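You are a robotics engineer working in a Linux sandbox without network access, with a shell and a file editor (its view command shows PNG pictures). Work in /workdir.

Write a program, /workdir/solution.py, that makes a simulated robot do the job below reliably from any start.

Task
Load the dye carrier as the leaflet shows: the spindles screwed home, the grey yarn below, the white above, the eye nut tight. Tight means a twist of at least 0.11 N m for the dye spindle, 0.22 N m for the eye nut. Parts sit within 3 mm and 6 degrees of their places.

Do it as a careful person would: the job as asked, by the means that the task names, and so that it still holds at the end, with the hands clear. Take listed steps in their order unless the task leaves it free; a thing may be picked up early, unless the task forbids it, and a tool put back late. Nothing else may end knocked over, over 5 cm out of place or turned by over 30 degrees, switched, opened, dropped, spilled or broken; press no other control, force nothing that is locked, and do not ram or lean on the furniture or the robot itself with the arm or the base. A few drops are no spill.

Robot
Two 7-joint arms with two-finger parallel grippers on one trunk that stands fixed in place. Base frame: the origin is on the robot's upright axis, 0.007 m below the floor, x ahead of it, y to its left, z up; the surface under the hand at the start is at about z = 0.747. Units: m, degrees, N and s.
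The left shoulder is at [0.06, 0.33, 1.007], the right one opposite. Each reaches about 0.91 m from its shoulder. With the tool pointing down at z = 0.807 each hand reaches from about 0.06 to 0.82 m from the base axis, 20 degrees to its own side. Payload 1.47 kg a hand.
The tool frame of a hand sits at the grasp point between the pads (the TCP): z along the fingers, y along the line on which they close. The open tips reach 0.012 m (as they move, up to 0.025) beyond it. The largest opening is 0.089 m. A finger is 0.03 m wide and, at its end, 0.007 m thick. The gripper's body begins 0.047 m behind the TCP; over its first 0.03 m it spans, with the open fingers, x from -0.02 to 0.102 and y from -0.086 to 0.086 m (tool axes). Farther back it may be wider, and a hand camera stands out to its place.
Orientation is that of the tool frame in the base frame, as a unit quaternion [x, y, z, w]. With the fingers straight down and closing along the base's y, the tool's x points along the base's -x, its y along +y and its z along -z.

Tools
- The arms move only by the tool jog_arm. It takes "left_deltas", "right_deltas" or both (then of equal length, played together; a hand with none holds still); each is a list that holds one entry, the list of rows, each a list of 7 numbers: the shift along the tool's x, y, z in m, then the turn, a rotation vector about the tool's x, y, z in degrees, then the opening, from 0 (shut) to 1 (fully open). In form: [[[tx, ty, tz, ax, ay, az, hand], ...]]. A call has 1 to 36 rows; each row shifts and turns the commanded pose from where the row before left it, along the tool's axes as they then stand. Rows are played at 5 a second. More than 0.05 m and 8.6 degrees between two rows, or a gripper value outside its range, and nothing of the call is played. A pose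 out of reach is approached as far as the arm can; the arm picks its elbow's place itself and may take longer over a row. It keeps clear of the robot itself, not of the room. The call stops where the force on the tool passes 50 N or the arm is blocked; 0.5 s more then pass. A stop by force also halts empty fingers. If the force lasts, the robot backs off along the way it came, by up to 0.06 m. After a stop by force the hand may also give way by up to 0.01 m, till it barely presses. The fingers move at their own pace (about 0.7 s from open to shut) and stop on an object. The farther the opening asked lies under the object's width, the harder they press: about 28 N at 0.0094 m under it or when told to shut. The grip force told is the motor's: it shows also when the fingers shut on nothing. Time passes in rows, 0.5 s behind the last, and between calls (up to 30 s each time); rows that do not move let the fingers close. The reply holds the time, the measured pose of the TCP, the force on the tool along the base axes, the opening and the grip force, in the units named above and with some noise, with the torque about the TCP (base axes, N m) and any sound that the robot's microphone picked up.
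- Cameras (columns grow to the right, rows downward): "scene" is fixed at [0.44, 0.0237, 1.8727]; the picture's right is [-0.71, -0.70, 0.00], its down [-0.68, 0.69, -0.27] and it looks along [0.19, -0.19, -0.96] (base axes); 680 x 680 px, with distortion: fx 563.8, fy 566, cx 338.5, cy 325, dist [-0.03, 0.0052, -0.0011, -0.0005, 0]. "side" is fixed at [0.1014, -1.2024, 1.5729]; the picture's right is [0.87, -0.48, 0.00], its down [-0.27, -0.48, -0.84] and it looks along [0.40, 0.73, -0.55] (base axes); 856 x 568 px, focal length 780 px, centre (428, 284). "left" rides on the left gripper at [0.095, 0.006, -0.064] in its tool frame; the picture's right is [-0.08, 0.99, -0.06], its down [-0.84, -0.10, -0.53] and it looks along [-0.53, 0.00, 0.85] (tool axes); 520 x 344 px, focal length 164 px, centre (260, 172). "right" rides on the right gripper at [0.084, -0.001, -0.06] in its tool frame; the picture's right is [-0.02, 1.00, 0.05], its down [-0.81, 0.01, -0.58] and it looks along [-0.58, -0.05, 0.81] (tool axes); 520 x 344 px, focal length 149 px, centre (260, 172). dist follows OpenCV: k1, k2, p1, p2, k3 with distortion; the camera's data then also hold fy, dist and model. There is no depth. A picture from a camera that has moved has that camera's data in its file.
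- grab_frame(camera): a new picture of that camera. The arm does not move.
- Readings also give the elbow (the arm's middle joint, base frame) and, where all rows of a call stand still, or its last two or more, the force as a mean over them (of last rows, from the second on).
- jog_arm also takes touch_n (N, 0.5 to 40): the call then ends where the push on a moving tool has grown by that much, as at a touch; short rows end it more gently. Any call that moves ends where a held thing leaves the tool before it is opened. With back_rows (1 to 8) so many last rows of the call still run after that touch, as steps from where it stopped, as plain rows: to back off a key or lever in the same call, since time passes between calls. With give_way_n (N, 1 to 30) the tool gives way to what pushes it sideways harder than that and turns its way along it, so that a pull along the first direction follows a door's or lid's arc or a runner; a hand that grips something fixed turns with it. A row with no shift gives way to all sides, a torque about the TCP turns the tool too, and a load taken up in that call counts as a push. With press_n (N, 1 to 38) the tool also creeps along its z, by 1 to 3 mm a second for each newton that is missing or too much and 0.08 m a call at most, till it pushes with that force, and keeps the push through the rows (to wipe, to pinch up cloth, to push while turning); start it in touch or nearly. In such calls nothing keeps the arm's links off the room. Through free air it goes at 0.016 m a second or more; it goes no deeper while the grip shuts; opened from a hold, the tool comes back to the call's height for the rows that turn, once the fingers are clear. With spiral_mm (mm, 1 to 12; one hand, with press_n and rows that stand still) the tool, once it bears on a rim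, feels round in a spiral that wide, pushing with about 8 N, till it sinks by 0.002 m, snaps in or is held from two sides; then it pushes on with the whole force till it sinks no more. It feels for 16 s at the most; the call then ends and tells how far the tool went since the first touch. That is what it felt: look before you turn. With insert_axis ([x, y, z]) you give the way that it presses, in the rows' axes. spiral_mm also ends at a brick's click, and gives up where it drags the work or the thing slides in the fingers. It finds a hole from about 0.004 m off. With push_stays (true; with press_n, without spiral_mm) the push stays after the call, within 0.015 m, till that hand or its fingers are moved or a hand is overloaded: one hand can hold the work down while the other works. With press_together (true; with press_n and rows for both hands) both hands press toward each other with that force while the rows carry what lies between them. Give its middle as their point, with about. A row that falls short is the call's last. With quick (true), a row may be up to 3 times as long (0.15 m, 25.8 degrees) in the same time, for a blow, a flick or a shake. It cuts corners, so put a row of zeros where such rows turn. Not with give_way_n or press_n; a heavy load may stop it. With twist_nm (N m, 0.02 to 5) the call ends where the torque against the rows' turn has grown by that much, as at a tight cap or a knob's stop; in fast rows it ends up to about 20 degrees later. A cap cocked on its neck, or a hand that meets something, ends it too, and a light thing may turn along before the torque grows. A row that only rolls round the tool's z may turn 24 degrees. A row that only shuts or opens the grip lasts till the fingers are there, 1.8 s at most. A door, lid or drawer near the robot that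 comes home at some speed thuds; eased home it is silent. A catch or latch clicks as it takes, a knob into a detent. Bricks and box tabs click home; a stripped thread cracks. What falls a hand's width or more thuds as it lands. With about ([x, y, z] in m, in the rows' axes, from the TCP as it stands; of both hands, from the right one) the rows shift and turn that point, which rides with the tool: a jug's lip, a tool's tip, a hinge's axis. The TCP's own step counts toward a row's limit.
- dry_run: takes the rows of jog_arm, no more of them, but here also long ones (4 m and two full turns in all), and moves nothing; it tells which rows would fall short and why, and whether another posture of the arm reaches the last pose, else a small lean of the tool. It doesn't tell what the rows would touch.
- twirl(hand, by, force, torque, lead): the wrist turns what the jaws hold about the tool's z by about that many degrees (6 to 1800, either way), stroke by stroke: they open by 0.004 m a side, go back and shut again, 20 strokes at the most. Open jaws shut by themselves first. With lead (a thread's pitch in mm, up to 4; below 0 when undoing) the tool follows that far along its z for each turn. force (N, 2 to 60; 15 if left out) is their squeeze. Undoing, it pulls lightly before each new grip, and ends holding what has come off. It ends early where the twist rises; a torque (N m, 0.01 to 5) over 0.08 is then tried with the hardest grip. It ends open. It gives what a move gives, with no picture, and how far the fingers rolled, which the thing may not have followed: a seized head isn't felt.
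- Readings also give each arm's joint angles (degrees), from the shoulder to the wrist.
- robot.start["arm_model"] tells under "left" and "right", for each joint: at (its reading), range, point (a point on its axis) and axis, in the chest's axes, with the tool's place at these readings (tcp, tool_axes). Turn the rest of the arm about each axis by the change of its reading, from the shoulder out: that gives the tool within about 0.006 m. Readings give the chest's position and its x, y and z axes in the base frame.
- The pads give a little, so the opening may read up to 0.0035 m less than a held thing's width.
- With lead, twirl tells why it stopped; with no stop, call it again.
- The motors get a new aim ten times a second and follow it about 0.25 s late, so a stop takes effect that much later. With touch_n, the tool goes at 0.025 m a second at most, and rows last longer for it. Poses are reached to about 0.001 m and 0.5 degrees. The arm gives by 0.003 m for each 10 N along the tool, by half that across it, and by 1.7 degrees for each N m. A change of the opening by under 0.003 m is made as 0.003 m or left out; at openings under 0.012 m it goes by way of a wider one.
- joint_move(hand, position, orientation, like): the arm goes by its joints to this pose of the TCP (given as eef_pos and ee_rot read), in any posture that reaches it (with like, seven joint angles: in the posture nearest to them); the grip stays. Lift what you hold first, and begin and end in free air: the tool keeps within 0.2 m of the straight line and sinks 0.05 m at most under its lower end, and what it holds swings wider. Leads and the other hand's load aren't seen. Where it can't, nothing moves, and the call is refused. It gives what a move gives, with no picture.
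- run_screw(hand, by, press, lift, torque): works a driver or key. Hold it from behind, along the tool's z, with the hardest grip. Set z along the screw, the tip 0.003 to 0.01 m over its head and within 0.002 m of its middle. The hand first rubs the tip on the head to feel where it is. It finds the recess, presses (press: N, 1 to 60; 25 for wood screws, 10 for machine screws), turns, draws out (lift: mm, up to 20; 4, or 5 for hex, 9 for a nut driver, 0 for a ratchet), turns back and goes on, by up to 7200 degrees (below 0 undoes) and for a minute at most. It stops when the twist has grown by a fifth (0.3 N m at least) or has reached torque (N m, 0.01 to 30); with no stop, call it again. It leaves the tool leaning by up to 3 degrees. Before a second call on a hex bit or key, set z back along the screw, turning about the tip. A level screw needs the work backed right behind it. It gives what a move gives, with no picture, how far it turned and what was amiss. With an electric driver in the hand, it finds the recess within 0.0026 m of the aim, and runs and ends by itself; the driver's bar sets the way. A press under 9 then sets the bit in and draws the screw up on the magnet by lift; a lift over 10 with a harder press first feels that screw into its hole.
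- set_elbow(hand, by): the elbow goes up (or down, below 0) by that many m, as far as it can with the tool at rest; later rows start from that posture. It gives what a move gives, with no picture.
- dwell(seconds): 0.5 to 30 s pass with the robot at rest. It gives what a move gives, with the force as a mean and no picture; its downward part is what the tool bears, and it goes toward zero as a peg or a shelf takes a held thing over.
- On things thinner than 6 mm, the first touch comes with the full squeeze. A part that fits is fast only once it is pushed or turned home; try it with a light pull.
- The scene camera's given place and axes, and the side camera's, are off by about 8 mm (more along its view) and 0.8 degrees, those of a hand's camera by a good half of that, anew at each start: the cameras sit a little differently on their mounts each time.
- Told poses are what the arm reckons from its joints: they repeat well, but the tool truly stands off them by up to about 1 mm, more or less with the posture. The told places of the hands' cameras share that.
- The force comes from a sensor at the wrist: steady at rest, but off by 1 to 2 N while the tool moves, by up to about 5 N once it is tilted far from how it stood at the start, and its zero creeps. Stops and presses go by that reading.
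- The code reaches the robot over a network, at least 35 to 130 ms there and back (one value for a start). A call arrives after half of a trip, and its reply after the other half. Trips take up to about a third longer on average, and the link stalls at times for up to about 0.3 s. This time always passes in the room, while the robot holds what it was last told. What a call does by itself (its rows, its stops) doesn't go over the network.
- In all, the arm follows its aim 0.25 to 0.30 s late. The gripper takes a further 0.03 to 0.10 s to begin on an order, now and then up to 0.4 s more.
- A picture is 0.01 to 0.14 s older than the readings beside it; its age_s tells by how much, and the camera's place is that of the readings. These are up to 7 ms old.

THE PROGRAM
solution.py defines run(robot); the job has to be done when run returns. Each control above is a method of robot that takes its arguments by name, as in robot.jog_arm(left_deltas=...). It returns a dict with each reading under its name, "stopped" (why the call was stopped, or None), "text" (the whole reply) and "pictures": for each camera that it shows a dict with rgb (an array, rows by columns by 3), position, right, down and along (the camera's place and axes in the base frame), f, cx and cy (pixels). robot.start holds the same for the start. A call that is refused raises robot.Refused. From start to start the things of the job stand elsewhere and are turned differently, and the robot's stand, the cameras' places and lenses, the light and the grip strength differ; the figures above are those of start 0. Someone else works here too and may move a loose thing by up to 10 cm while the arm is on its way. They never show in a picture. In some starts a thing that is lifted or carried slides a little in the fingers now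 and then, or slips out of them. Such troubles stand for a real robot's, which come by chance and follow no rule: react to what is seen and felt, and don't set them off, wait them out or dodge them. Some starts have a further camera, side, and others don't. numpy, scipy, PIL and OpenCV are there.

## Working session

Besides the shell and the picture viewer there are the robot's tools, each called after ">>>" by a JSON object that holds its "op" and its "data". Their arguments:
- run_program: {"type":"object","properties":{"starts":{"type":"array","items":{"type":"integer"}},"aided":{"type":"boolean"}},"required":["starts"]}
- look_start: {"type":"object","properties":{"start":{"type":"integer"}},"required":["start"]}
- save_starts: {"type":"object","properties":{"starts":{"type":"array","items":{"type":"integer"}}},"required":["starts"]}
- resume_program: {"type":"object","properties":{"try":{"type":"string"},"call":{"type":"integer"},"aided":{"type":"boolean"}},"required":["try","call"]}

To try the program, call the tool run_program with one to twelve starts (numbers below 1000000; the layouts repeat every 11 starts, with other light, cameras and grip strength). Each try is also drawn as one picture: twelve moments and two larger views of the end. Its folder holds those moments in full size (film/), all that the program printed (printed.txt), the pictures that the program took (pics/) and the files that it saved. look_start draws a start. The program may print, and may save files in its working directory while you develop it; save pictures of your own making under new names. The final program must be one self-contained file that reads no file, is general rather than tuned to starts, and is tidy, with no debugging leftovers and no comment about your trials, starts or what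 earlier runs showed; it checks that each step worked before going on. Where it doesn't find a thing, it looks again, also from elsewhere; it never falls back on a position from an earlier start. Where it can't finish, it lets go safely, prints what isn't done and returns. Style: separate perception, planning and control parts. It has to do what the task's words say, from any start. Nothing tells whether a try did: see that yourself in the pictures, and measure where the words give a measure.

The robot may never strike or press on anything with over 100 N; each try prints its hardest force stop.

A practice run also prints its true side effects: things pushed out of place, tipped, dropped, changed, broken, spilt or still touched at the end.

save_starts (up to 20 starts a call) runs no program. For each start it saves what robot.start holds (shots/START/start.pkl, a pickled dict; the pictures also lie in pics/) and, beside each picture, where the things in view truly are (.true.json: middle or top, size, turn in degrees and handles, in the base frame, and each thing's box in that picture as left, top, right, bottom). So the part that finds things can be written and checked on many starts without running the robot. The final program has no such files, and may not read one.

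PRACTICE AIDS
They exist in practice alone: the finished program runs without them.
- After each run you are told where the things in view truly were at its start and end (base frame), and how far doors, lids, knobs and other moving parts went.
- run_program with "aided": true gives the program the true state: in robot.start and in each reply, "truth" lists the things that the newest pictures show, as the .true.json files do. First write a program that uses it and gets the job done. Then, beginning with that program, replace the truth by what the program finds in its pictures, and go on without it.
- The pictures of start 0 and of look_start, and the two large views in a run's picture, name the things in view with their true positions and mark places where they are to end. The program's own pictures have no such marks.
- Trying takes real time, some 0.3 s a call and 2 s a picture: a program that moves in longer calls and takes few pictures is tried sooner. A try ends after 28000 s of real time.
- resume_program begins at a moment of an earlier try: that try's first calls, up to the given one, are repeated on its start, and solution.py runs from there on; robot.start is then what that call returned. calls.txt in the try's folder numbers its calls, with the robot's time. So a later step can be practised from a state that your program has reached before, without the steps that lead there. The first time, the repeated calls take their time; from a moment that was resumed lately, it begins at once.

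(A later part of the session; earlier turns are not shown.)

```bash
cd /workdir && cat src/50_arm.py
```

```text
# ======================================================================================================================
# Planning: the arms and the room that they need
# ======================================================================================================================

FULL_WIDTH = 0.0888
PAD_HALF = 0.015
PALM = 0.047
WRIST = 0.247
LIMIT_MARGIN = np.array([5, 5, 5, 5, 5, 5, 6])
JOINT_EASE = np.array([1, 1, 0.25, 1, 0.7, 1, 1])
LIMB_RADII = (0.065, 0.06, 0.048)
FAR = 0.05


def finger_tip(width):
    """How far beyond the TCP the fingers end; they swing forward as they close."""
    return np.sqrt(0.055 ** 2 - (width / 2 - 0.0089) ** 2) - 0.030


def gripper_boxes(width):
    """The low and high corners of the boxes that hold the fingers and the body, in the tool's frame."""
    tip, side = finger_tip(width), width / 2
    finger = np.array([[(-PAD_HALF, side, tip - 0.018), (PAD_HALF, side + 0.0075, tip)],
                       [(-0.016, side, tip - 0.045), (0.016, side + 0.016, tip - 0.018)],
                       [(-0.019, side, tip - 0.062), (0.019, side + 0.032, tip - 0.045)],
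                       [(-0.022, side, -0.095), (0.022, 0.058 + 0.37 * width, tip - 0.062)]])
    body = np.array([[(-0.024, -0.055, -0.065), (0.024, 0.055, -PALM)],
                     [(-0.030, -0.058, -0.085), (0.030, 0.058, -0.065)],
                     [(-0.041, -0.058, -0.160), (0.041, 0.058, -0.085)],
                     [(-0.058, -0.022, -0.130), (0.0, 0.022, -0.082)]])
    return np.concatenate([finger, np.sort(finger * (1, -1, 1), axis=1), body])


def box_distances(boxes, points):
    """The distance of each point from the nearest box; below zero inside."""
    out = np.abs(points[:, None] - boxes.mean(1)) - (boxes[:, 1] - boxes[:, 0]) / 2
    return (norm(np.maximum(out, 0)) + np.minimum(out.max(2), 0)).min(1)


def lowest(boxes, pose):
    """The height of the boxes' lowest corner."""
    return pose.p[2] + (boxes * pose.R[2]).min(1).sum(1).min()


def segment_distances(points, a, b):
    share = np.clip((points - a) @ (b - a) / max((b - a) @ (b - a), 1e-12), 0, 1)
    return norm(points - a - share[:, None] * (b - a))


def tube(a, b, radius):
    """Points on a round limb between two points."""
    ball = radius * unit([way for way in product((-1, 0, 1), repeat=3) if any(way)])
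    return np.vstack([a + along * unit(b - a) + ball for along in spaced(0, norm(b - a), 0.03)])


class Arm:
    """The kinematics and the bulk of one arm.  Postures are seven joint angles."""

    def __init__(self, side, start):
        model = start["arm_model"][side]
        chest = Pose(start["chest position"], np.transpose(start["chest axes"]))
        x, _, z = np.array(model["tool_axes"])
        self.rest = np.array(model["at"])
        self.low, self.high = np.transpose(model["range"]) + np.array([LIMIT_MARGIN, -LIMIT_MARGIN])
        self.points, self.axes = chest.apply(model["point"]), unit(np.array(model["axis"]) @ chest.R.T)
        self.tool = chest @ Pose(model["tcp"], axes(z, x))
        self.shoulder = self.points[0]
        self.outward = np.sign(self.shoulder[1])
        self.roll_sign = np.sign(self.axes[6] @ self.tool.z)
        picture = start["pictures"][side]
        camera = self.tool.local(np.array(picture["position"]) - 0.018 * np.array(picture["along"]))
        self.camera_boxes = np.array([[camera - 0.025, camera + 0.025],
                                      [(0.03, -0.018, -0.145), (camera[0], 0.018, camera[2] - 0.008)]])

    def chain(self, posture):
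        """A point on each joint's axis, the axes, and the tool's pose."""
        R, p, points, turns = np.eye(3), np.zeros(3), [], []
        for point, axis, angle in zip(self.points, self.axes, posture - self.rest):
            points.append(R @ point + p)
            turns.append(R @ axis)
            R = R @ rotation(axis * angle)
            p = points[-1] - R @ point
        return np.array(points), np.array(turns), Pose(p, R) @ self.tool

    def pose(self, posture):
        return self.chain(posture)[2]

    def may_reach(self, pose):
        """A quick test that rules out poses that are surely too far."""
        return norm(pose.p - WRIST * pose.z - self.shoulder) < 0.725

    def solve(self, pose, posture):
        """The posture near this one that reaches the pose, or None."""
        if not self.may_reach(pose):
            return None
        for _ in range(30):
            points, turns, tool = self.chain(posture)
            miss = np.concatenate([pose.p - tool.p, 0.3 * np.radians(rotation_vector(pose.R @ tool.R.T))])
            if norm(miss) < 2e-4:
                return posture
            slopes = np.vstack([np.cross(turns, tool.p - points).T, 0.3 * turns.T]) * JOINT_EASE
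            damping = (2e-5 + 0.05 * miss @ miss) * np.eye(6)
            step = np.degrees(JOINT_EASE * (slopes.T @ np.linalg.solve(slopes @ slopes.T + damping, miss)))
            posture = np.clip(posture + step * min(1, 25 / np.abs(step).max()), self.low, self.high)
        return None

    def posture(self, pose):
        """A posture with the elbow up that reaches the pose, or None."""
        wrist = pose.p - 0.2 * pose.z - self.shoulder
        for forearm in (0, 70, -70) if pose.z[2] > -0.9 else (0,):
            seed = np.array([bearing(wrist) * self.axes[0][2], 25, 0, 95, forearm, 60, 0.0])
            tool = self.pose(seed)
            seed[6] = self.roll_sign * bearing(pose.x @ swing(tool.z, pose.z) @ tool.R)
            posture = self.solve(pose, seed)
            if posture is not None:
                return posture
        return None

    def follow(self, posture, poses):
        """The postures on straight lines through these poses, or None where the arm can't follow them smoothly."""
        postures = [posture]
        for before, after in zip([self.pose(posture), *poses], poses):
            distance, angle = before.gap(after)
            for share in spaced(0, 1, 1 / max(distance / 0.025, angle / 15, 1))[1:]:
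                posture = self.solve(before.toward(after, share), postures[-1])
                if posture is None or np.abs(posture - postures[-1]).max() > 30:
                    return None
                postures.append(posture)
        return postures

    def at_height(self, posture, height):
        """A posture like this one with the tool at another height, drawn toward the shoulder where need be."""
        pose = self.pose(posture).at_height(height)
        inward = unit(level(self.shoulder - pose.p))
        for pull in spaced(0, 0.2, 0.04):
            postures = self.follow(posture, [pose.shifted(pull * inward)])
            if postures is not None and postures[-1][3] > 35:
                return postures[-1]
        return posture

    def keeps_near_line(self, first, last):
        """Whether the tool neither strays nor sags much when the joints go evenly from one posture to another."""
        a, middle, b = (self.pose(posture).p for posture in (first, (first + last) / 2, last))
        return segment_distances(middle[None], a, b)[0] < 0.15 and middle[2] > min(a[2], b[2]) - 0.035

    def roll_room(self, posture):
        """How far the tool can roll backward (below zero) and forward from a posture."""
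        return np.sort(self.roll_sign * (np.array([self.low[6], self.high[6]]) - posture[6]))

    def boxes(self, width):
        return np.concatenate([gripper_boxes(width), self.camera_boxes])

    def skin(self, width):
        return np.vstack([Box(low, high, step=0.015).skin for low, high in self.boxes(width)])

    def joints(self, posture):
        """The elbow, the two joints of the wrist and the root of the gripper."""
        points, _, tool = self.chain(posture)
        return np.array([points[3], points[4], tool.p - WRIST * tool.z, tool.p - 0.18 * tool.z])

    def limbs(self, posture):
        """Points on the arm from the shoulder to the wrist."""
        joints = [self.shoulder, *self.joints(posture)]
        return np.vstack(list(map(tube, joints, joints[1:], (max(LIMB_RADII), *LIMB_RADII))))

    def hand_clearance(self, pose, width, cloud):
        """How far the gripper is from the nearest point, up to FAR."""
        boxes, points = self.boxes(width), pose.local(cloud)
        near = np.all((points > boxes.min((0, 1)) - FAR) & (points < boxes.max((0, 1)) + FAR), axis=1)
        return box_distances(boxes, points[near]).min(initial=FAR)

    def limb_clearance(self, posture, cloud, table):
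        """How far the forearm and the wrist are from the nearest point and the table, up to FAR."""
        joints = self.joints(posture)
        cloud = cloud[cloud[:, 2] > joints[:, 2].min() - max(LIMB_RADII) - FAR]
        return min(min(segment_distances(cloud, a, b).min(initial=1), a[2] - table, b[2] - table, FAR + radius) - radius
                   for a, b, radius in zip(joints, joints[1:], LIMB_RADII))
```

```bash
cd /workdir && cat src/60_plan.py
```

```text
# ======================================================================================================================
# Planning: grasps, places and ways
# ======================================================================================================================

HOVER = 0.075
FLOOR_GAP = 0.0007
PITCHES = (0, 10, -10, 20, -20, 30, -30, 38, -38, 46, -46, 54, -54)
ROLLS = (0, 12, -12, 22, -22, 30, -30, 36, -36)
WORK_REACH = 0.6
LEAST_ELBOW = 28
CARRYING_HEIGHT = 0.09


@dataclass
class Grasp:
    """A pose of the tool, the width of what it takes there, and the opening with which it comes."""
    pose: Pose
    width: float
    opening: float
    cost: float

    @property
    def hover(self):
        return self.pose.shifted(HOVER * unit(Z - 2 * self.pose.z))


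@dataclass
class Plan:
    """An option that was chosen, the arm for it, and the posture in which that arm begins."""
    option: object
    arm: Arm
    posture: np.ndarray
    cost: float


def cheapest(options, assess, patience=np.inf):
    """The cheapest plan, or the cheapest of the first so many that are found.

    Options are (cost, option); assess(option) gives its plans, with what they cost on top.
    """
    best = None
    for cost, option in sorted(options, key=lambda entry: entry[0]):
        if best is not None and (cost >= best.cost or patience <= 0):
            break
        for plan in assess(option):
            plan.cost += cost
            patience -= 1
            if best is None or plan.cost < best.cost:
                best = plan
    return best


def pinch(low, depth, closing, down, pitch):
    """The tool's pose when its pads reach down to `low` and bear on the `depth` above it.

    The tool leans from `down` by `pitch` about the line of closing; then it is a corner of the pads that is lowest.
    """
    z = rotation(pitch * closing) @ down
    x, angle = np.cross(closing, z), np.radians(abs(pitch))
    if pitch == 0:
        return Pose(low, axes(z, x))
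    aside = min((PAD_HALF - depth * np.sin(angle)) / np.cos(angle), 0.35 * depth * (1 / np.tan(angle) - 1))
    return Pose(low + np.sign(pitch) * (PAD_HALF * x - aside * np.cross(closing, down)), axes(z, x))


def grasps_at(tips, width, cost):
    """Grasps with the middle of the finger tips at this pose: with room to spare, and a narrow one."""
    pose = tips.shifted(-finger_tip(width) * tips.z)
    return [Grasp(pose, width, width + 0.018, cost), Grasp(pose, width, width + 0.008, cost + 0.8)]


def ring_grasps(thing, pitches):
    foot = thing.middle - thing.height / 2 * Z
    for yaw, pitch in product(range(0, 360, 10), pitches):
        depth = min(thing.height - FLOOR_GAP, 0.018 + abs(pitch) * 0.0003)
        bearing_depth = depth / 3 if thing.kind is CONE else depth
        tips = pinch(foot + (thing.height - depth) * Z, bearing_depth, heading(yaw), -Z, pitch)
        yield from grasps_at(tips, 2 * thing.radius, abs(pitch) / 10)


def lying_grasps(thing, station, radius, depth, square, cost=0.0):
    """Grasps across a round thing that lies on its side, at a station along its axis.

    The square one has the camera toward the thing's foot, which leaves its top free for the other hand.
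    """
    axis, centre = thing.pose.z, thing.point(station * Z)
    for roll, pitch, side in [(0, 0, 1)] if square else product(ROLLS, PITCHES, (1, -1)):
        down = rotation(roll * axis) @ axes(axis, -Z)[:, 0]
        reach = depth + abs(pitch) * 0.0001 - abs(roll) * 0.0001
        tips = pinch(centre + reach * down, reach, side * np.cross(axis, down), down, pitch)
        yield from grasps_at(tips, 2 * radius * thing.scale, cost + abs(pitch) / 8 + abs(roll) / 12 + 0.3 * (side < 0))


def star_grasps(thing, pitches):
    for yaw, side, pitch in product(SEAT_BEARINGS, (1, -1), pitches):
        arm = thing.pose.R @ heading(yaw)
        foot = thing.middle + 0.032 * thing.scale * arm - thing.height / 2 * Z
        for under in (-FLOOR_GAP, 0.01) if pitch else (-FLOOR_GAP,):
            tips = pinch(foot - under * Z, thing.height + under, side * np.cross(Z, arm), -Z, pitch)
            cost = abs(pitch) / (10 if under > 0 else 4) + 2 * (side < 0)
            for grasp in grasps_at(tips, 2 * STAR_ARM * thing.scale, cost):
                yield replace(grasp, opening=grasp.opening + 0.008)


def top_grip(thing):
    """How far above a standing thing's foot the finger tips take it, and its width there."""
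    if thing.kind is SPINDLE:
        return thing.height - 0.04, 2 * ROD_RADIUS * thing.scale
    if thing.kind is NUT:
        return NUT_BODY * thing.scale + 0.005, 2 * EYE_WIRE * thing.scale
    return max(thing.height - 0.018, 0), 2 * thing.radius


def top_grasps(thing, yaws):
    """Grasps along a thing's axis, with the camera toward these bearings of the thing."""
    tips, width = top_grip(thing)
    return [Grasp(thing.pose @ Pose((tips + finger_tip(width)) * Z, axes(-Z, heading(yaw))), width, width + 0.02, 0)
            for yaw in yaws]


def grasps(thing, square):
    """The ways to take a thing.  Only `square` ones hold it so that it can be mounted, or passed on upright."""
    pitches = (0,) if square else PITCHES
    if thing.kind is SPINDLE:
        return [grasp for station in (0.055, 0.045, 0.065, 0.075, 0.085)
                for grasp in lying_grasps(thing, station, ROD_RADIUS, 0.007, square, 60 * abs(station - 0.055))]
    if thing.kind is STAR:
        return star_grasps(thing, pitches)
    if thing.kind is NUT:
        return top_grasps(thing, (0, 180)) if thing.stands else lying_grasps(thing, 0.002, NUT_RADIUS, 0.008, square)
    if thing.stands:
        return ring_grasps(thing, pitches)
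    if thing.kind is CONE:
        return ring_grasps(thing, (46, 54) if square else PITCHES)
    return lying_grasps(thing, PACKAGE.height / 2, PACKAGE.radius, 0.01, square)


def resting_axis(thing, leaning):
    """The direction of a thing's z in its nearest way of lying.  If it has no lean, it tips toward `leaning`."""
    z = thing.pose.z
    tilt = np.radians(min([tilt for tilt, _ in thing.kind.rests], key=lambda tilt: abs(tilt - angle_between(z, Z))))
    return np.cos(tilt) * Z + np.sin(tilt) * unit(level(leaning if abs(z[2]) > 0.97 else z))


def crowding(clearance):
    """The cost of coming this close to something."""
    return 2.5 * ramp(clearance, 0.009, 0.001)


@dataclass
class Planner:
    """Chooses grasps, places and ways through the scene as it is known, but for the things that it is `ignoring`."""
    scene: Scene
    arms: list
    ignoring: tuple = ()

    @cached_property
    def stand(self):
        """Points on the arms' columns and on the pole between them."""
        pole = np.mean([arm.shoulder for arm in self.arms], axis=0)
        columns = [tube(arm.shoulder - 0.27 * Z, arm.shoulder, 0.07) for arm in self.arms]
        return np.vstack([tube(pole - 0.27 * Z, pole + 0.6 * Z, 0.025), *columns])

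    def cloud(self, *but):
        return np.vstack([self.stand] + [thing.skin for thing in self.scene.things([*but, *self.ignoring])])

    @property
    def workers(self):
        """The arms that reach all of the base."""
        return [arm for arm in self.arms if norm(level(self.scene.base.pose.p - arm.shoulder)) < WORK_REACH + 0.02]

    def takers(self, thing):
        """The arms that may fetch a part: a worker if it stands, else the one that can pass it on to a worker."""
        workers = self.workers or self.arms
        return workers if thing.stands else [self.arms[1 - self.arms.index(arm)] for arm in workers]

    def blockers(self, planning, point, staying):
        """As few loose parts near a point as have to go for planning(planner) to give a plan."""
        near = [thing for thing in self.scene.loose if thing not in staying and norm(thing.middle - point) < 0.3]
        near.sort(key=lambda thing: -norm(thing.middle - point))
        if not near or planning(replace(self, ignoring=near)) is None:
            return []
        for thing in list(near):
            fewer = [other for other in near if other is not thing]
            if fewer and planning(replace(self, ignoring=fewer)) is not None:
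                near = fewer
        return near

    def reach(self, arm, poses, cloud):
        """The postures in which an arm passes through these poses with its limbs clear, or None."""
        posture = arm.posture(poses[0]) if all(map(arm.may_reach, poses)) else None
        postures = None if posture is None else arm.follow(posture, poses)
        if postures is None or min(posture[3] for posture in postures) < LEAST_ELBOW:
            return None
        clear = min(arm.limb_clearance(posture, cloud, self.scene.table) for posture in postures[::-3])
        return postures if clear > 0.01 else None

    def is_covered(self, thing):
        """Whether another loose part lies over a thing."""
        over = [other.skin for other in self.scene.loose if other not in self.ignoring
                and other.is_near(thing) and other.middle[2] > thing.middle[2] + 0.004]
        return any(hidden(skin, thing.middle - 10 * Z, thing.hulls(-0.001)).any() for skin in over)

    def grasp(self, thing, arms, square, near=None):
        """The best way for one of the arms to take a thing; if the arm is `near` it in a posture, one from there."""
        if self.is_covered(thing):
            return None
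        cloud, own, table = self.cloud(thing), thing.skin, self.scene.table
        cloud = cloud[norm(cloud - thing.middle) < 0.45]
        here = None if near is None else arms[0].pose(near)

        def assess(grasp):
            way = [grasp.hover, grasp.pose, grasp.pose.shifted(0.015 * Z)]
            able = [arm for arm in arms
                    if arm.may_reach(grasp.pose) and lowest(arm.camera_boxes, grasp.pose) > table + 0.008]
            if not able or min(lowest(gripper_boxes(gap), grasp.pose) for gap in (grasp.width, grasp.opening)) < table:
                return
            if box_distances(gripper_boxes(grasp.width), grasp.pose.local(own)).min() < -0.0015:
                return
            for arm in able:
                clear = min(arm.hand_clearance(grasp.pose, grasp.width, cloud),
                            *(arm.hand_clearance(grasp.pose.toward(grasp.hover, share), grasp.opening, cloud)
                              for share in (0, 0.2, 0.5, 1)))
                postures = self.reach(arm, way, cloud) if clear > 0.001 else None
                if postures is not None:
                    strain = abs(postures[0][6]) / 400 + norm(level(grasp.pose.p - arm.shoulder)) / 2
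                    yield Plan(grasp, arm, postures[0], crowding(clear) + strain * (near is None))

        return cheapest([(grasp.cost + (here.gap(grasp.pose)[1] / 60 if here else 0), grasp)
                         for grasp in grasps(thing, square)], assess)

    def placing(self, arm, load, width, targets, lift, near, cloud, suits=lambda target: True):
        """The best of the target poses (cost, pose) for a held thing, to be reached from `lift` above."""
        def assess(target):
            pose = target @ load.pose.inverse()
            above = pose.shifted(lift * Z)
            if not arm.may_reach(above) or lowest(arm.boxes(width + 0.006), pose) < self.scene.table - 0.002:
                return
            clear = min(arm.hand_clearance(pose.toward(above, share), width + 0.012, cloud) for share in (0, 0.5, 1))
            postures = self.reach(arm, [above, pose], cloud) if clear > 0.002 else None
            if postures is not None and suits(target):
                strain = np.abs(postures[0] - near).max() / 300 + ramp(abs(postures[0][6]), 130, 170)
                yield Plan(target, arm, postures[0], crowding(clear / 2) + strain)

        return cheapest(targets, assess, patience=len(targets) if len(targets) < 50 else 6)

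    def wound_back(self, arm, load, targets):
        """The targets, at a cost that is the lower the more room the wrist has to turn a thread in from there."""
        postures = [(arm.posture(target @ load.pose.inverse()), target) for _, target in targets]
        return [(-arm.roll_room(posture)[1] / 15, target) for posture, target in postures if posture is not None]

    def free_places(self, radius, arms, keep_clear=()):
        """Places (cost, point) on the table with room for a thing of this radius, which all these arms reach well.

        `keep_clear` lists strips that have to stay free, each by its two ends and half its width.
        """
        scene, base = self.scene, self.scene.base
        places = np.array(list(product(spaced(0.3, 0.7, 0.02), spaced(-0.56, 0.56, 0.02), [scene.table])))
        room = cKDTree(self.cloud()[:, :2]).query(places[:, :2])[0]
        for a, b, half_width in [(base.pose.p, base.pose.p, base.radius + 0.02), *keep_clear]:
            room = np.minimum(room, segment_distances(level(places), level(a), level(b)) - half_width)
        inside = np.array([scene.edge_distance(place) for place in places])
        reach = np.array([norm(level(places - arm.shoulder)) for arm in arms])
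        good = (room > radius + 0.012) & (inside > radius + 0.05) & (reach.max(0) < 0.64) & (reach.min(0) > 0.33)
        cost = 3 * ramp(room - radius, 0.06, 0.012) + ramp(inside - radius, 0.15, 0.05)
        cost += ramp(norm(places - base.pose.p), 0.3, 0.15)
        return list(zip(cost[good], places[good]))

    def setting_down(self, arm, posture, load, width, keep_clear, share):
        """Where to lay a held thing so that it can be fetched, tipped by this share of the way to how it would lie."""
        tool, table = arm.pose(posture), self.scene.table
        tool = tool.turned(swing(tool.z, -Z))
        held = load.at(tool @ load.pose)
        tip = rotation_vector(swing(held.pose.z, resting_axis(held, -tool.x)))
        takers = self.takers(held.turned(rotation(tip)))
        held = held.turned(rotation(share * tip)).resting_on(table)
        radius = norm(level(held.skin - held.middle)).max()
        places = self.free_places(radius, [arm] if arm in takers else [arm, *takers], keep_clear)
        places = sorted(((cost + 2 * norm(level(place - held.middle)), place) for cost, place in places),
                        key=lambda entry: entry[0])
        targets = []
        for (cost, place), turn in product(places[:120], (0, 25, -25, 50, -50, 90, -90, 135, -135, 180)):
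            follow = bearing(place - arm.shoulder) - bearing(held.middle - arm.shoulder)
            laid = held.turned(rotation((follow + turn) * Z)).shifted(level(place - held.middle))
            targets.append((cost + abs(turn) / 100, laid.pose))

        def suits(target):
            return share < 1 or self.grasp(load.at(target), takers, True) is not None

        return self.placing(arm, load, width, targets, HOVER, posture, self.cloud(), suits)

    def base_way(self):
        """The corners of a way on which to slide the base to where the arms can work on it, and the parts on it."""
        scene, start = self.scene, self.scene.base.pose.p
        others = [*scene.loose, *scene.fixtures.values()]
        feet = [cv2.convexHull(thing.skin[:, :2].astype(np.float32))[:, 0] @ np.eye(2, 3) for thing in others]
        feet = [np.vstack([segment(a, b)[0][::3] for a, b in zip(foot, np.roll(foot, 1, 0))]) for foot in feet]
        owner, points = np.repeat(np.arange(len(feet)), list(map(len, feet))), np.vstack(feet) + scene.table * Z
        allowed = np.minimum(scene.base.radius + 0.012, norm(points - start) - 0.001)
        fixed = points[owner >= len(scene.loose)]

        def way_cost(way):
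            met = np.any([segment_distances(points, a, b) < allowed for a, b in zip(way, way[1:])], axis=0)
            blockers = [others[k] for k in np.unique(owner[met])]
            idle = sum(norm(level(way[-1] - arm.shoulder)) > WORK_REACH for arm in self.arms)
            cost = (0, 4, 100)[idle] + 4 * norm(np.diff(way, axis=0)).sum() + 0.3 * len(way)
            cost += ramp(norm(fixed - way[-1]).min(initial=1), 0.24, 0.12)
            return cost + sum(1 if thing in scene.loose else 50 for thing in blockers), way, blockers

        goals = [np.array([x, y, scene.table]) for x, y in product(spaced(0.44, 0.62, 0.02), spaced(-0.2, 0.2, 0.02))]
        goals = [goal for goal in goals if scene.edge_distance(goal) > scene.base.radius + 0.04]
        corners = [start + 0.09 * heading(yaw) for yaw in range(120, 241, 30)]
        ways = [[start, goal] for goal in [start, *goals]] + [[start, *rest] for rest in product(corners, goals)]
        return min(map(way_cost, ways), key=lambda entry: entry[0])[1:]

    def sliding(self, goal):
        """A low grip on the post with which an arm can slide the base to the goal, pushing with a pad's face."""
        base, width = self.scene.base, 2 * POST_RADIUS * self.scene.scale
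        shift, cloud, own = level(goal - base.pose.p), self.cloud(base), base.skin
        options = []
        for height, lean, askew in product((0.07, 0.09, 0.11), (50, 62), (0, 20, -20, 40, -40)):
            for side, camera in product((90, -90), (1, -1)):
                z = np.sin(np.radians(lean)) * heading(bearing(shift) + side + askew) - np.cos(np.radians(lean)) * Z
                pose = Pose(base.pose.p + height * Z - 0.004 * z, axes(z, camera * Z))
                options.append((20 * height + abs(askew) / 30, Grasp(pose, width, width + 0.035, 0)))

        def assess(grasp):
            for arm in self.arms:
                clear = min(arm.hand_clearance(grasp.pose, grasp.opening, own),
                            arm.hand_clearance(grasp.hover, grasp.opening, np.vstack([own, cloud])),
                            *(arm.hand_clearance(grasp.pose.shifted(share * shift), grasp.opening, cloud)
                              for share in spaced(0, 1, 0.2)))
                way = [grasp.hover, grasp.pose, grasp.pose.shifted(shift), grasp.hover.shifted(shift)]
                postures = self.reach(arm, way, cloud) if clear > 0.008 else None
                if postures is not None:
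                    yield Plan(grasp, arm, postures[0], crowding(clear / 2) + np.ptp(postures, axis=0).max() / 100)

        return cheapest(options, assess)

    def passing(self, giver, posture, load, width, taker):
        """Where one arm can hold its load upright, low over the table and off the base, for the other to take it.

        The plan's option is the giver's posture and the taker's grasp in the thing's frame.
        """
        scene, cloud, grip, options = self.scene, self.cloud(), load.pose.inverse(), []
        across = 0 if load.kind is NUT else bearing(grip.y)
        holds = top_grasps(load.at(Pose()), (across, across + 180))
        for x, y, height in product((0.4, 0.46, 0.52), (-0.16, 0.04, 0.12, 0.2), (0.2, 0.26, 0.34)):
            place = np.array([x, y * taker.outward, scene.table + height])
            cost = 5 * height + 2 * ramp(norm(level(place - scene.base.middle)), 0.2, 0.1)
            cost += 2 * ramp(scene.edge_distance(place), 0.2, 0.1)
            for aside, hold in product((90, 70, 50), holds):
                R = rotation((-giver.outward * aside - bearing(grip.z)) * Z)
                options.append((cost + (90 - aside) / 100, (Pose(place - grip.p[2] * Z, R), hold)))
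        skin = giver.skin(min(width + 0.012, FULL_WIDTH))
        skin = skin[norm(skin) > 0.04]

        def assess(option):
            thing, hold = option
            give, take = thing @ grip, thing @ hold.pose
            back = give.shifted(-0.06 * give.z)
            clear = min(*(giver.hand_clearance(pose, width, cloud) for pose in (give, back)),
                        taker.hand_clearance(take, hold.opening, cloud), norm(cloud - thing.p).min(),
                        lowest(giver.boxes(width), back) - scene.table)
            if clear < 0.035 or taker.hand_clearance(take, hold.opening, give.apply(skin)) < 0.004:
                return
            giving = self.reach(giver, [give, back], cloud)
            if giving is None or giving[0][3] > 150 or giver.limb_clearance(giving[-1], cloud, scene.table) < 0.03:
                return
            taking = self.reach(taker, [take.shifted(0.05 * Z), take], np.vstack([cloud, giver.limbs(giving[0])]))
            if taking is not None:
                strain = np.abs(giving[0] - posture).max() / 400 + ramp(taking[0][3], 70, 30)
                yield Plan((giving[0], hold), taker, taking[0], strain + 2 * max(take.x @ give.z, 0))

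        return cheapest(options, assess)

    def tightening(self, spindle, arc):
        """A slanting grip on a standing spindle's collar, from which an arm can turn it clockwise through this arc."""
        collar, width = spindle.point((STUD_LENGTH + COLLAR_TOP) / 2 * Z), 2 * COLLAR_RADIUS * spindle.scale
        cloud = self.cloud()
        cloud = cloud[(norm(cloud - collar) > 0.03) & (norm(cloud - collar) < 0.55)]
        options = [(cost, grasps_at(pinch(collar - 0.004 * Z, 0.01, heading(yaw), -Z, pitch), width, 0)[0])
                   for yaw in range(0, 360, 6) for pitch, cost in ((-46, 0), (-54, 0.2), (70, 0.6))]

        def assess(grasp):
            sweep = [grasp.pose.turned(rotation(-angle * Z), collar) for angle in spaced(0, arc, 10)]
            way = [grasp.hover, *sweep]
            for arm in self.workers:
                if not arm.may_reach(grasp.hover) or lowest(arm.boxes(width), grasp.pose) < self.scene.table + 0.004:
                    continue
                clear = min(arm.hand_clearance(pose, grasp.opening, cloud)
                            for pose in [grasp.pose.toward(grasp.hover, 0.5), *way])
                postures = self.reach(arm, way, cloud) if clear > 0.002 else None
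                if postures is not None:
                    strain = np.ptp(postures, axis=0).max() / 60 + ramp(postures[0][3], 125, 160)
                    yield Plan(grasp, arm, postures[0], crowding(clear) + strain + 2 * ramp(abs(postures[0][2]), 20, 60))

        return cheapest(options, assess)

    def viewing(self, arm, point, lean, yaw, distance):
        """A posture in which the open hand points at a point from this far, its camera toward the bearing `yaw`."""
        cloud = self.cloud()
        R = rotation(lean * np.cross(unit(level(point - arm.shoulder)), Z)) @ axes(-Z, heading(yaw))
        pose = Pose(point - R @ (0.03, 0, distance), R)
        postures = self.reach(arm, [pose], cloud) if arm.hand_clearance(pose, FULL_WIDTH, cloud) > 0.025 else None
        return None if postures is None else postures[0]

    def lookouts(self, near):
        """Arms and postures whose cameras see all of the table between them, those `near` a point first."""
        base = self.scene.base
        points = [base.pose.p + 0.1 * heading(bearing(base.pose.x) + yaw + 60) for yaw in SEAT_BEARINGS]
        points += [np.array([x, y, self.scene.table]) for x, y in product((0.45, 0.75), (-0.5, -0.2, 0.2, 0.5))]
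        for point in sorted(points, key=lambda point: norm(level(point - near))):
            arm = min(self.arms, key=lambda arm: norm(point - arm.shoulder))
            yaws = bearing(point - base.pose.p), bearing(point - arm.shoulder)
            postures = (self.viewing(arm, point, lean, yaw, 0.23) for yaw, lean in product(yaws, (0, 25)))
            posture = next((posture for posture in postures if posture is not None), None)
            if posture is not None:
                yield arm, posture

    def route(self, arm, start, goal, width, load, other_arm):
        """The postures through which an arm can swing from one posture to another, clear of everything, or None.

        A load is carried low for as much of the way as it can be.
        """
        table = self.scene.table
        cloud = np.vstack([self.cloud(), other_arm])
        tree = cKDTree(cloud)

        def clearance(posture):
            pose = arm.pose(posture)
            clear = min(arm.hand_clearance(pose, width, cloud), arm.limb_clearance(posture, cloud, table),
                        lowest(arm.boxes(width), pose) - table)
            if load is None:
                return clear
            skin = pose.apply(load.skin[::5])
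            return min(clear, tree.query(skin, distance_upper_bound=FAR)[0].min(), skin[:, 2].min() - table)

        def is_clear(a, b):
            first, last = clearance(a) if a is start else FAR, clearance(b) if b is goal else FAR
            span = max(np.abs(b - a).max(), 1)
            return all(clearance(a + (b - a) * done / span)
                       >= min(0.03, 0.7 * first + 0.001 * done, 0.7 * last + 0.001 * (span - done))
                       for done in spaced(0, span, 3)[1:-1 if b is goal else None])

        def raised(posture, height):
            return arm.at_height(posture, max(height, arm.pose(posture).p[2]))

        def lowered(posture):
            tool = arm.pose(posture)
            foot = min(load.at(tool @ load.pose).foot, lowest(arm.boxes(width), tool))
            return arm.at_height(posture, tool.p[2] - foot + table + CARRYING_HEIGHT)

        def ways():
            span = norm(level(arm.pose(goal).p - arm.pose(start).p))
            for rest in (0.08, 0.14, 0.2, 0.26) if load is not None else ():
                if span > rest + 0.06:
                    low = lowered(goal + (start - goal) * rest / span)
                    up = raised(low, arm.pose(goal).p[2])
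                    yield from ([low, goal], [low, up, goal], [lowered(start), low, up, goal])
            yield [goal]
            for height in table + np.array([0.18, 0.28, 0.4]):
                up, over = raised(start, height), raised(goal, height)
                yield from ([up, goal], [over, goal], [up, over, goal])
            for out, back in np.random.default_rng(0).normal(0, 12, (60, 2, 7)):
                yield [*np.clip([start + out, goal + back], arm.low, arm.high), goal]

        return next((way for way in ways() if all(map(is_clear, [start, *way], way))), None)
```

```bash
cd /workdir && cat src/70_hand.py
```

```text
# ======================================================================================================================
# Control: one hand
# ======================================================================================================================

ROW_TIME = 0.2
MOST_ROWS = 36
TURN_PER_ROW = 8.4
ROLL_PER_ROW = 23.5
FAST, SLOW, CREEP = 0.15, 0.025, 0.008


class Mishap(Exception):
    """A step didn't go as it should have."""


class Refusal(Mishap):
    """The robot refused a call, and nothing moved."""


class Link:
    """The robot's controls, and its latest readings."""

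    def __init__(self, robot):
        self.robot, self.readings = robot, robot.start

    def call(self, control, **arguments):
        try:
            reply = getattr(self.robot, control)(**arguments)
        except self.robot.Refused as refusal:
            raise Refusal(f"{control} was refused: {refusal}") from refusal
        if "left_eef_pos" in reply:
            self.readings = reply
        return reply

    def picture(self, camera):
        return self.call("grab_frame", camera=camera)["pictures"][camera]


class Hand:
    """Moves one hand and checks the outcome.

    `aim` is the pose last commanded, from which the next rows go on.  `load` is what it holds, in the tool's frame.
    """

    def __init__(self, side, link):
        self.side, self.link = side, link
        self.arm = Arm(side, link.robot.start)
        self.aim, self.opening = self.pose, self.width
        self.load, self.load_width, self.load_look = None, 0.0, None
        self.mount, self.calibrated, self.table_tone = Pose(), False, None

    def reading(self, name):
        return np.array(self.link.readings[f"{self.side}_{name}"])

    @property
    def pose(self):
        return Pose(self.reading("eef_pos"), Rotation.from_quat(self.reading("ee_rot")).as_matrix())

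    @property
    def posture(self):
        return self.reading("joint angles")

    @property
    def width(self):
        return float(self.reading("width"))

    @property
    def force(self):
        return self.reading("wrist_force")

    @property
    def held(self):
        return self.load.at(self.pose @ self.load.pose)

    @property
    def bulk(self):
        """Points on the arm, the gripper and its load."""
        held = [self.held.skin] if self.load else []
        return np.vstack([self.arm.limbs(self.posture), self.pose.apply(self.arm.skin(self.width)), *held])

    def look(self):
        """A picture from the hand's camera, with the gripper as a blind."""
        hulls = np.array([Box(low, high).hulls[0] for low, high in gripper_boxes(self.width)])
        blinds = placed_hulls(hulls, self.pose, grown=0.001 if self.calibrated else 0.005)
        view = View(self.link.picture(self.side), self.mount, blinds, self.table_tone)
        if self.table_tone is None:
            self.table_tone = view.table_tone = view.tone_at(TABLE_MIDDLE)
        return view

    def check_load(self):
        if self.load is not None and self.width < self.load_width - 0.006:
            name, self.load = self.load.kind.name, None
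            raise Mishap(f"the {name} slipped out of the {self.side} hand")

    def check_arrival(self, stopped, tolerance=0.004):
        distance, angle = self.pose.gap(self.aim)
        if stopped or distance > tolerance or angle > 3:
            self.aim = self.pose
            raise Mishap(f"the {self.side} hand " + (f"was stopped: {stopped}" if stopped else "fell short of its aim"))

    def next_row(self, pose):
        """The row that takes the aim on to a pose.  The aim keeps account of how the robot rounds it."""
        step = self.aim.inverse() @ pose
        shift, turn = np.round(step.p, 4), np.round(rotation_vector(step.R), 2)
        self.aim = self.aim @ Pose(shift, rotation(turn))
        return [float(number) for number in (*shift, *turn, min(self.opening / FULL_WIDTH, 1))]

    def play(self, poses, **options):
        """Plays one row for each pose; gives the reason for a stop, if there was one."""
        for first in range(0, len(poses), MOST_ROWS):
            path = [self.aim, *poses[first:first + MOST_ROWS]]
            rows = [self.next_row(pose) for pose in path[1:]]
            reply = self.link.call("jog_arm", **{f"{self.side}_deltas": [rows]}, **options)
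            if reply["stopped"] and "touch_n" in options:
                way = unit(path[-1].p - path[0].p)
                self.aim = min(path, key=lambda pose: norm(pose.p - self.pose.p))
                self.aim = self.aim.shifted(way * ((self.pose.p - self.aim.p) @ way))
            elif reply["stopped"]:
                self.aim = self.pose
            elif "press_n" in options:
                self.aim = self.aim.at_height(self.pose.p[2])
            self.check_load()
            if reply["stopped"]:
                return reply["stopped"]
        return None

    def line(self, poses, speed):
        """Poses a row apart on straight lines from the aim through these."""
        path = []
        for before, after in zip([self.aim, *poses], poses):
            distance, angle = before.gap(after)
            count = int(np.ceil(max(distance / (speed * ROW_TIME), angle / TURN_PER_ROW, 1)))
            path += [before.toward(after, (k + 1) / count) for k in range(count)]
        return path

    def move(self, *poses, speed=FAST, tolerance=0.004):
        stopped = self.play(self.line(poses, speed))
        if not stopped and self.pose.gap(self.aim)[0] > 0.0015 and norm(self.force) < 4:
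            self.aim = self.pose
            stopped = self.play(self.line(poses[-1:], SLOW))
        self.check_arrival(stopped, tolerance)

    def settle(self, pose):
        """Goes to a pose, and nudges the aim till the tool stands right over or under it."""
        self.move(pose)
        for _ in range(4):
            error = level(pose.p - self.pose.p)
            if norm(error) < 0.0006:
                break
            self.play([self.aim.shifted(0.6 * error)])

    def feel(self, pose, force=3.0, speed=SLOW):
        """Goes toward a pose till something is touched; tells whether it was."""
        stopped = self.play(self.line([pose], speed), touch_n=force)
        if not stopped:
            self.check_arrival(stopped)
        return bool(stopped)

    def is_held_fast(self):
        """Whether the tool stays where it is under a light upward pull."""
        height = self.pose.p[2]
        self.play(self.line([self.aim.shifted(0.009 * Z)], CREEP), touch_n=8)
        return self.pose.p[2] < height + 0.002

    def turn(self, angle, axis, lead=0.0, rate=TURN_PER_ROW, **options):
        """Turns clockwise, seen from above, about the upright through `axis`, sinking by `lead` in each full turn."""
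        angles = spaced(0, angle, rate)[1:]
        return self.play([self.aim.turned(rotation(-a * Z), axis).shifted(-lead * a / 360 * Z) for a in angles], **options)

    def roll(self, angle, lead=0.0, rate=ROLL_PER_ROW, **options):
        """Rolls about the tool's own z, which may go faster than other turns."""
        angles = spaced(0, angle, rate)[1:]
        return self.play([self.aim @ Pose(lead * a / 360 * Z, rotation(a * Z)) for a in angles], **options)

    def twist(self, axis):
        """The clockwise twist that the sensor reads about the upright through a point."""
        return (self.reading("wrist_torque") + np.cross(self.pose.p - axis, self.force))[2]

    def wrench(self, axis, width, torque, arc, step):
        """Grips, and turns step by step till the twist, read at rest, is this torque; tells whether it came to that."""
        idle = self.twist(axis)
        self.grip(width)
        for _ in range(int(arc / step)):
            self.turn(step, axis)
            if self.twist(axis) - idle > torque:
                self.link.call("dwell", seconds=0.5)
                if self.twist(axis) - idle > torque:
                    return True
        return False

    def joint_move(self, posture):
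        """Goes to a posture in one leg; tells whether the robot agreed to."""
        pose = self.arm.pose(posture)
        try:
            reply = self.link.call("joint_move", hand=self.side, position=pose.p.tolist(), like=posture.tolist(),
                                   orientation=Rotation.from_matrix(pose.R).as_quat().tolist())
        except Refusal:
            return False
        self.aim = pose
        self.check_load()
        self.check_arrival(reply["stopped"], 0.008)
        return True

    def swing(self, posture, splits=4):
        """Goes to a posture by the joints, in legs short enough for the robot to accept."""
        first = self.posture
        if np.abs(posture - first).max() < 0.3 or self.arm.keeps_near_line(first, posture) and self.joint_move(posture):
            return
        if splits:
            self.swing((first + posture) / 2, splits - 1)
            self.swing(posture, splits - 1)
        elif self.feel(self.arm.pose(posture), 8):
            raise Mishap(f"the {self.side} hand met something on its way")

    def open(self, width):
        self.load = None
        width = min(width, FULL_WIDTH)
        if abs(width - self.opening) > 0.001:
            self.opening = width
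            self.play([self.aim])

    def shuts_on(self, width):
        """Shuts the fingers hard; tells whether there is something of this width between them."""
        self.opening = width - 0.014 if width > 0.027 else 0.0
        self.play([self.aim])
        self.load_width = self.width
        return abs(self.width + 0.001 - width) < 0.005

    def grip(self, width):
        if not self.shuts_on(width):
            raise Mishap(f"the {self.side} hand shut to {self.width * 1000:.0f} mm, not on {width * 1000:.0f} mm")

    def hold(self, thing):
        """Notes that this thing is between the pads, which have centred it."""
        load = self.pose.inverse() @ thing.pose
        load = load.turned(swing(load.z, load.z * (1, 0, 1)), np.zeros(3))
        self.load = thing.at(load.shifted(-load.p[1] * Y))

    def note_load(self):
        """Notes how the load looks now, so that even a small slide shows later."""
        self.load_look = read_load(self.look(), self.load, self.pose)

    def follow_load(self, view):
        """Moves the load by as much as it has slid in the fingers since it was noted."""
        before, seen = self.load_look, read_load(view, self.load_look, self.pose)
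        if norm(seen.skin - before.skin).max() > 0.0015 and seen.score > 0.7 * before.score:
            self.load, self.load_look = self.load.at(seen.pose @ before.pose.inverse() @ self.load.pose), seen
```

```bash
cd /workdir && cat src/80_job.py
```

```text
# ======================================================================================================================
# Control: both hands at the table
# ======================================================================================================================

PARKED = np.array([-85.0, -20, 0, 122, 0, 78, 0])
MOUNT_SLACK = (0.004, 0.004, 0.01, 0.5, 0.5, 0.5)
CALIBRATION_VIEWS = ((0, -140, 0.15), (0, -50, 0.2), (30, 0, 0.17), (0, 50, 0.14), (0, 140, 0.19))


class Workshop:
    """Both hands at the table: looking, fetching and laying down."""

    def __init__(self, robot):
        self.link = Link(robot)
        self.hands = [Hand(side, self.link) for side in ("left", "right")]
        self.arms = [hand.arm for hand in self.hands]
        self.scene = Scene()
        self.planner = Planner(self.scene, self.arms)
        self.place_of_trouble = TABLE_MIDDLE.mean(0)

    def hand_of(self, arm):
        return self.hands[self.arms.index(arm)]

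    def other(self, hand):
        return self.hands[1 - self.hands.index(hand)]

    # Getting about

    def travel(self, hand, posture, alone=True):
        """Swings a hand to a posture.  Unless the two work together, the other one gets out of the way first."""
        if posture is None:
            raise Mishap(f"the {hand.side} arm doesn't reach")
        if alone:
            self.park(self.other(hand))
        route = self.planner.route(hand.arm, hand.posture, posture, hand.width, hand.load, self.other(hand).bulk)
        if route is None:
            raise Mishap(f"the {hand.side} arm has no clear way")
        for waypoint in route:
            hand.swing(waypoint)

    def is_parked(self, hand):
        return hand.pose.gap(hand.arm.pose(PARKED))[0] < 0.03

    def park(self, hand):
        if not self.is_parked(hand):
            self.travel(hand, PARKED, alone=False)

    def let_go(self, hand):
        """Frees a hand, wherever it is, and draws it back.  What it holds is laid down, unless that is stuck fast."""
        self.place_of_trouble, hand.aim = hand.pose.p, hand.pose
        if hand.load is not None:
            base, held = self.scene.base, hand.held
            rise = base.foot + base.height + 0.03 - held.foot if held.is_near(base) else 0.02
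            if rise <= 0 or not hand.play(hand.line([hand.aim.shifted(rise * Z)], SLOW), touch_n=12):
                return self.lay_down(hand)
        hand.open(max(hand.opening, hand.width + 0.012))
        hand.play(hand.line([hand.aim.shifted(0.07 * unit(0.5 * Z - hand.aim.z))], SLOW), touch_n=12)
        self.park(hand)

    def withdraw(self):
        """Brings both hands, empty, out of the way."""
        for hand in sorted(self.hands, key=lambda hand: (hand.load is not None, -abs(hand.pose.p[1]))):
            if not self.is_parked(hand):
                self.let_go(hand)
                self.park(hand)

    # Looking and measuring

    def survey(self):
        for hand in sorted(self.hands, key=lambda hand: -abs(hand.pose.p[1])):
            self.park(hand)
        view = View(self.link.picture("scene"))
        view.table_tone = view.tone_at(TABLE_MIDDLE)
        self.scene.read_overhead(view)
        if self.scene.base is None:
            raise Mishap("the base isn't to be seen")

    def look_from(self, hand, posture):
        hand.open(FULL_WIDTH)
        self.travel(hand, posture)
        return hand.look()

    def lacks(self, kind):
        return len(self.scene.parts(kind)) < len(self.scene.wanted([kind]))

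    def find(self, kind):
        """The loose parts of a kind.  If one is lacking, it is sought from above, then with the hands' cameras."""
        if self.lacks(kind):
            self.survey()
        for arm, posture in self.planner.lookouts(self.place_of_trouble) if self.lacks(kind) else ():
            self.scene.seek(self.look_from(self.hand_of(arm), posture), kind)
            if not self.lacks(kind):
                break
        if not self.scene.parts(kind):
            raise Mishap(f"no {kind.name} is to be seen")
        return self.scene.parts(kind)

    def touch(self, hand, point, doubt):
        """The height of the surface at a point, which may be `doubt` off, as felt with the shut finger tips."""
        tips = point + finger_tip(0) * Z
        above = tips + (doubt + 0.05) * Z
        if norm(level(hand.pose.p - point)) > 0.006:
            self.travel(hand, hand.arm.posture(Pose(above, axes(-Z, point - hand.arm.shoulder))))
        hand.open(0.0)
        pose = Pose(tips, axes(-Z, hand.aim.x))
        hand.move(pose.shifted(doubt * Z))
        if doubt > 0.02 and hand.feel(pose.shifted(-doubt * Z)):
            hand.move(hand.aim.shifted(0.003 * Z))
        if not hand.feel(hand.aim.shifted(-min(2 * doubt, 0.04) * Z), speed=CREEP):
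            raise Mishap(f"the {hand.side} fingers felt nothing where something should be")
        height = hand.pose.p[2] - finger_tip(0)
        hand.move(pose.at_height(above[2]))
        return height

    def touch_table(self):
        places = [(cost + 4 * norm(place - (0.5, 0, place[2])), place, hand) for hand in self.hands
                  for cost, place in self.planner.free_places(0.045, [hand.arm])]
        if not places:
            raise Mishap("there is no bare place at which to touch the table")
        _, place, hand = min(places, key=lambda entry: entry[0])
        self.scene.set_table(self.touch(hand, place, 0.04))

    def look_at_base(self):
        """Finds the base with the nearer hand's camera."""
        base = self.scene.base
        hand = min(self.hands, key=lambda hand: norm(base.pose.p - hand.arm.shoulder))
        outward = bearing(base.pose.p - hand.arm.shoulder)
        for lean, turn in product((15, 30), (0, 60, -60)):
            posture = self.planner.viewing(hand.arm, base.middle, lean, outward + turn, 0.18)
            if posture is not None and self.scene.read_close(self.look_from(hand, posture), base, 0.05):
                return
        raise Mishap("the base isn't where it was")

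    def calibrate(self, hand):
        """Looks at the base from all sides, which tells both how the camera sits and where the base stands.

        The first hand to do so also feels how high the post is, and so how large the kit.
        """
        scene, base = self.scene, self.scene.base
        outward = bearing(base.pose.p - hand.arm.shoulder)
        postures = [self.planner.viewing(hand.arm, base.middle, lean, outward + turn, distance)
                    for lean, turn, distance in CALIBRATION_VIEWS]
        views = [self.look_from(hand, posture) for posture in postures if posture is not None]
        slack = Slack((0.01, 0.01, 0), (0, 0, 5), 0.02, MOUNT_SLACK)
        found = scene.locate(views[0], base, 0.03, 0.05) if len(views) > 2 else None
        found = found and fit(views, found, slack, (9, 7, 5, 3, 2))
        if found is None or found.score < 0.6:
            raise Mishap(f"the base doesn't show clearly to the {hand.side} camera")
        base.pose = found.pose
        if not scene.base_measured:
            scale = (self.touch(hand, found.point(POST_TOP * Z), 0.012) - scene.table) / POST_TOP
            if abs(scale - found.scale) > 0.04:
                raise Mishap("the post isn't as high as it looks")
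            scene.set_scale(scale)
        base.pose = fit(views, base, replace(slack, scale=0), (5, 3, 2, 1.5, 1.5)).pose
        hand.mount, hand.calibrated, scene.base_measured = views[0].mount, True, True

    # Making ready

    def prepare(self):
        self.touch_table()
        self.bring_base()

    def bring_base(self):
        """Slides the base to where the arms reach all of it, and measures it there."""
        for _ in range(6):
            self.look_at_base()
            way, blockers = self.planner.base_way()
            if norm(way[-1] - way[0]) < 0.025 and self.planner.workers:
                break
            strips = [(a, b, self.scene.base.radius + 0.02) for a, b in zip(way, way[1:])]
            for thing in blockers:
                self.shift(thing, strips)
            self.slide_base(way[1], strips)
        if not self.planner.workers:
            raise Mishap("the base is out of reach")
        for hand in map(self.hand_of, self.planner.workers):
            if not hand.calibrated:
                self.calibrate(hand)

    def slide_base(self, goal, keep_clear):
        base = self.scene.base
        plan = self.make_room(lambda planner: planner.sliding(goal), base.pose.p, keep_clear)
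        if plan is None:
            raise Mishap("there is no room to take hold of the base")
        hand, grasp = self.hand_of(plan.arm), plan.option
        hand.open(grasp.opening)
        self.travel(hand, plan.posture)
        if hand.feel(grasp.pose, 5):
            raise Mishap("the hand met something on its way to the post")
        self.scene.forget_survey(base)
        hand.grip(grasp.width)
        stopped = hand.play(hand.line([grasp.pose.shifted(level(goal - base.pose.p))], SLOW), touch_n=35)
        base.pose = base.pose.shifted(level(hand.pose.p - grasp.pose.p))
        if stopped:
            raise Mishap("the base doesn't slide")
        hand.open(grasp.opening)
        hand.aim = hand.pose
        hand.move(replace(grasp, pose=hand.aim).hover, speed=0.08)

    def make_room(self, planning, point, keep_clear=(), staying=()):
        """What planning(planner) gives, once the loose parts that stand in its way have been moved off the point."""
        plan = planning(self.planner)
        blockers = self.planner.blockers(planning, point, staying) if plan is None else []
        for thing in blockers:
            self.shift(thing, [*keep_clear, (point, point, norm(thing.middle - point) + 0.05)], staying)
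        return planning(self.planner) if blockers else plan

    # Taking and laying down

    def pick(self, thing, plan, square):
        """Looks at a thing from above, takes it and lifts it.  Gives the hand, or None if the look showed no way."""
        hand = self.hand_of(plan.arm)
        for _ in range(4):
            if not self.scene.read_close(self.look_from(hand, plan.posture), thing, 0.005 if hand.calibrated else 0.02):
                raise Mishap(f"the {thing.kind.name} isn't where it was")
            if square and hand.arm not in self.planner.takers(thing):
                return None
            plan = self.planner.grasp(thing, [hand.arm], square, hand.posture)
            if plan is None:
                return None
            distance, angle = hand.pose.gap(plan.option.hover)
            if distance < 0.03 and angle < 25 and np.abs(plan.posture - hand.posture).max() < 40:
                break
        else:
            self.travel(hand, plan.posture)
        grasp = plan.option
        self.descend(hand, grasp)
        hand.grip(grasp.width)
        hand.hold(thing)
        self.scene.take(thing)
        if square and thing.stands:
            hand.note_load()
        hand.move(hand.aim.shifted(0.015 * Z), grasp.hover, speed=0.08)
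        return hand

    def descend(self, hand, grasp):
        """Brings the open fingers down round a thing.  If they belong just over the table, they feel for it first."""
        hand.opening = grasp.opening
        hand.move(grasp.hover, grasp.pose.toward(grasp.hover, 0.7))
        near = grasp.pose.shifted(0.003 * Z)
        grounded = lowest(gripper_boxes(grasp.width), grasp.pose) < self.scene.table + 2 * FLOOR_GAP
        if hand.feel(near if grounded else grasp.pose, 4) and hand.pose.gap(grasp.pose)[0] > 0.002:
            raise Mishap(f"the {hand.side} fingers came down on something")
        if grounded:
            swing_down = (finger_tip(grasp.width) - finger_tip(hand.width)) * -grasp.pose.z[2]
            if not hand.feel(grasp.pose.shifted(-(swing_down + 0.005) * Z), 3, CREEP):
                raise Mishap("the table wasn't felt")
            hand.move(grasp.pose.at_height(hand.pose.p[2] + swing_down + FLOOR_GAP))

    def lay_down(self, hand, keep_clear=()):
        """Lays what a hand holds on a free place of the table."""
        for _ in range(3):
            plans = (self.planner.setting_down(hand.arm, hand.posture, hand.load, hand.width, keep_clear, share)
                     for share in (1, 0.6, 0))
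            plan = next(filter(None, plans), None)
            if plan is None:
                break
            pose, thing = plan.option @ hand.load.pose.inverse(), hand.load.at(plan.option)
            self.travel(hand, plan.posture)
            hand.move(pose.shifted(0.055 * Z))
            if not hand.feel(pose.shifted(0.003 * Z)):
                hand.feel(pose.shifted(-0.006 * Z), speed=CREEP)
            if hand.pose.p[2] < pose.p[2] + 0.012:
                self.scene.loose.append(thing)
                hand.open(hand.width + 0.012)
                hand.move(hand.aim.shifted(HOVER * unit(Z - 2 * pose.z)), speed=0.1)
                return
            hand.move(pose.shifted(HOVER * Z))
            hand.load = read_load(hand.look(), hand.load, hand.pose)
            keep_clear = [*keep_clear, (thing.middle, thing.middle, thing.extent + 0.05)]
        raise Mishap(f"there is no place for the {hand.load.kind.name}")

    def shift(self, thing, keep_clear=(), staying=()):
        """Moves a thing, unless that has been done, to a free place where it can be taken squarely."""
        for _ in range(3):
            if thing not in self.scene.loose:
                return
            plan = self.make_room(lambda planner: planner.grasp(thing, self.arms, False),
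                                  thing.middle, keep_clear, [*staying, thing])
            if plan is None:
                break
            hand = self.pick(thing, plan, False)
            if hand is not None:
                return self.lay_down(hand, keep_clear)
        raise Mishap(f"there is no way to take the {thing.kind.name}")

    def fetch(self, kind):
        """Has a worker hold a part of this kind upright and from above; gives the hand.

        A part that has come to lie on the base goes first.
        """
        planner, base = self.planner, self.scene.base
        for _ in range(6):
            parts = self.find(kind)
            parts = [thing for thing in parts if norm(level(thing.middle - base.middle)) < base.radius + 0.01] or parts
            plans = [(planner.grasp(thing, planner.takers(thing), True), thing) for thing in parts]
            plans = [(plan.cost + self.is_parked(self.hand_of(plan.arm)), plan, thing) for plan, thing in plans if plan]
            if not plans:
                self.shift(next((thing for thing in parts if planner.grasp(thing, self.arms, False)), parts[0]))
                continue
            _, plan, thing = min(plans, key=lambda entry: entry[0])
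            hand = self.pick(thing, plan, True)
            if hand is not None:
                return hand if thing.stands else self.pass_over(hand)
        raise Mishap(f"there is no way to take a {kind.name}")

    def pass_over(self, giver):
        """One hand turns its load upright, and the other takes it from above; gives that hand."""
        taker = self.other(giver)
        plan = self.planner.passing(giver.arm, giver.posture, giver.load, giver.width, taker.arm)
        if plan is None:
            raise Mishap(f"there is no room to pass the {giver.load.kind.name} on")
        posture, hold = plan.option
        self.travel(giver, posture)
        giver.load = read_load(giver.look(), giver.load, giver.pose)
        taker.open(hold.opening)
        self.travel(taker, plan.posture, alone=False)
        giver.check_load()
        thing = giver.held
        pose = thing.pose @ hold.pose
        taker.move(pose.shifted(-0.045 * pose.z))
        if taker.feel(pose, 3):
            raise Mishap(f"the {taker.side} fingers came down on something")
        taker.grip(hold.width)
        giver.open(giver.width + 0.02)
        taker.hold(thing)
        giver.move(giver.aim.shifted(-0.06 * giver.aim.z))
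        self.park(giver)
        taker.check_load()
        taker.note_load()
        return taker
```

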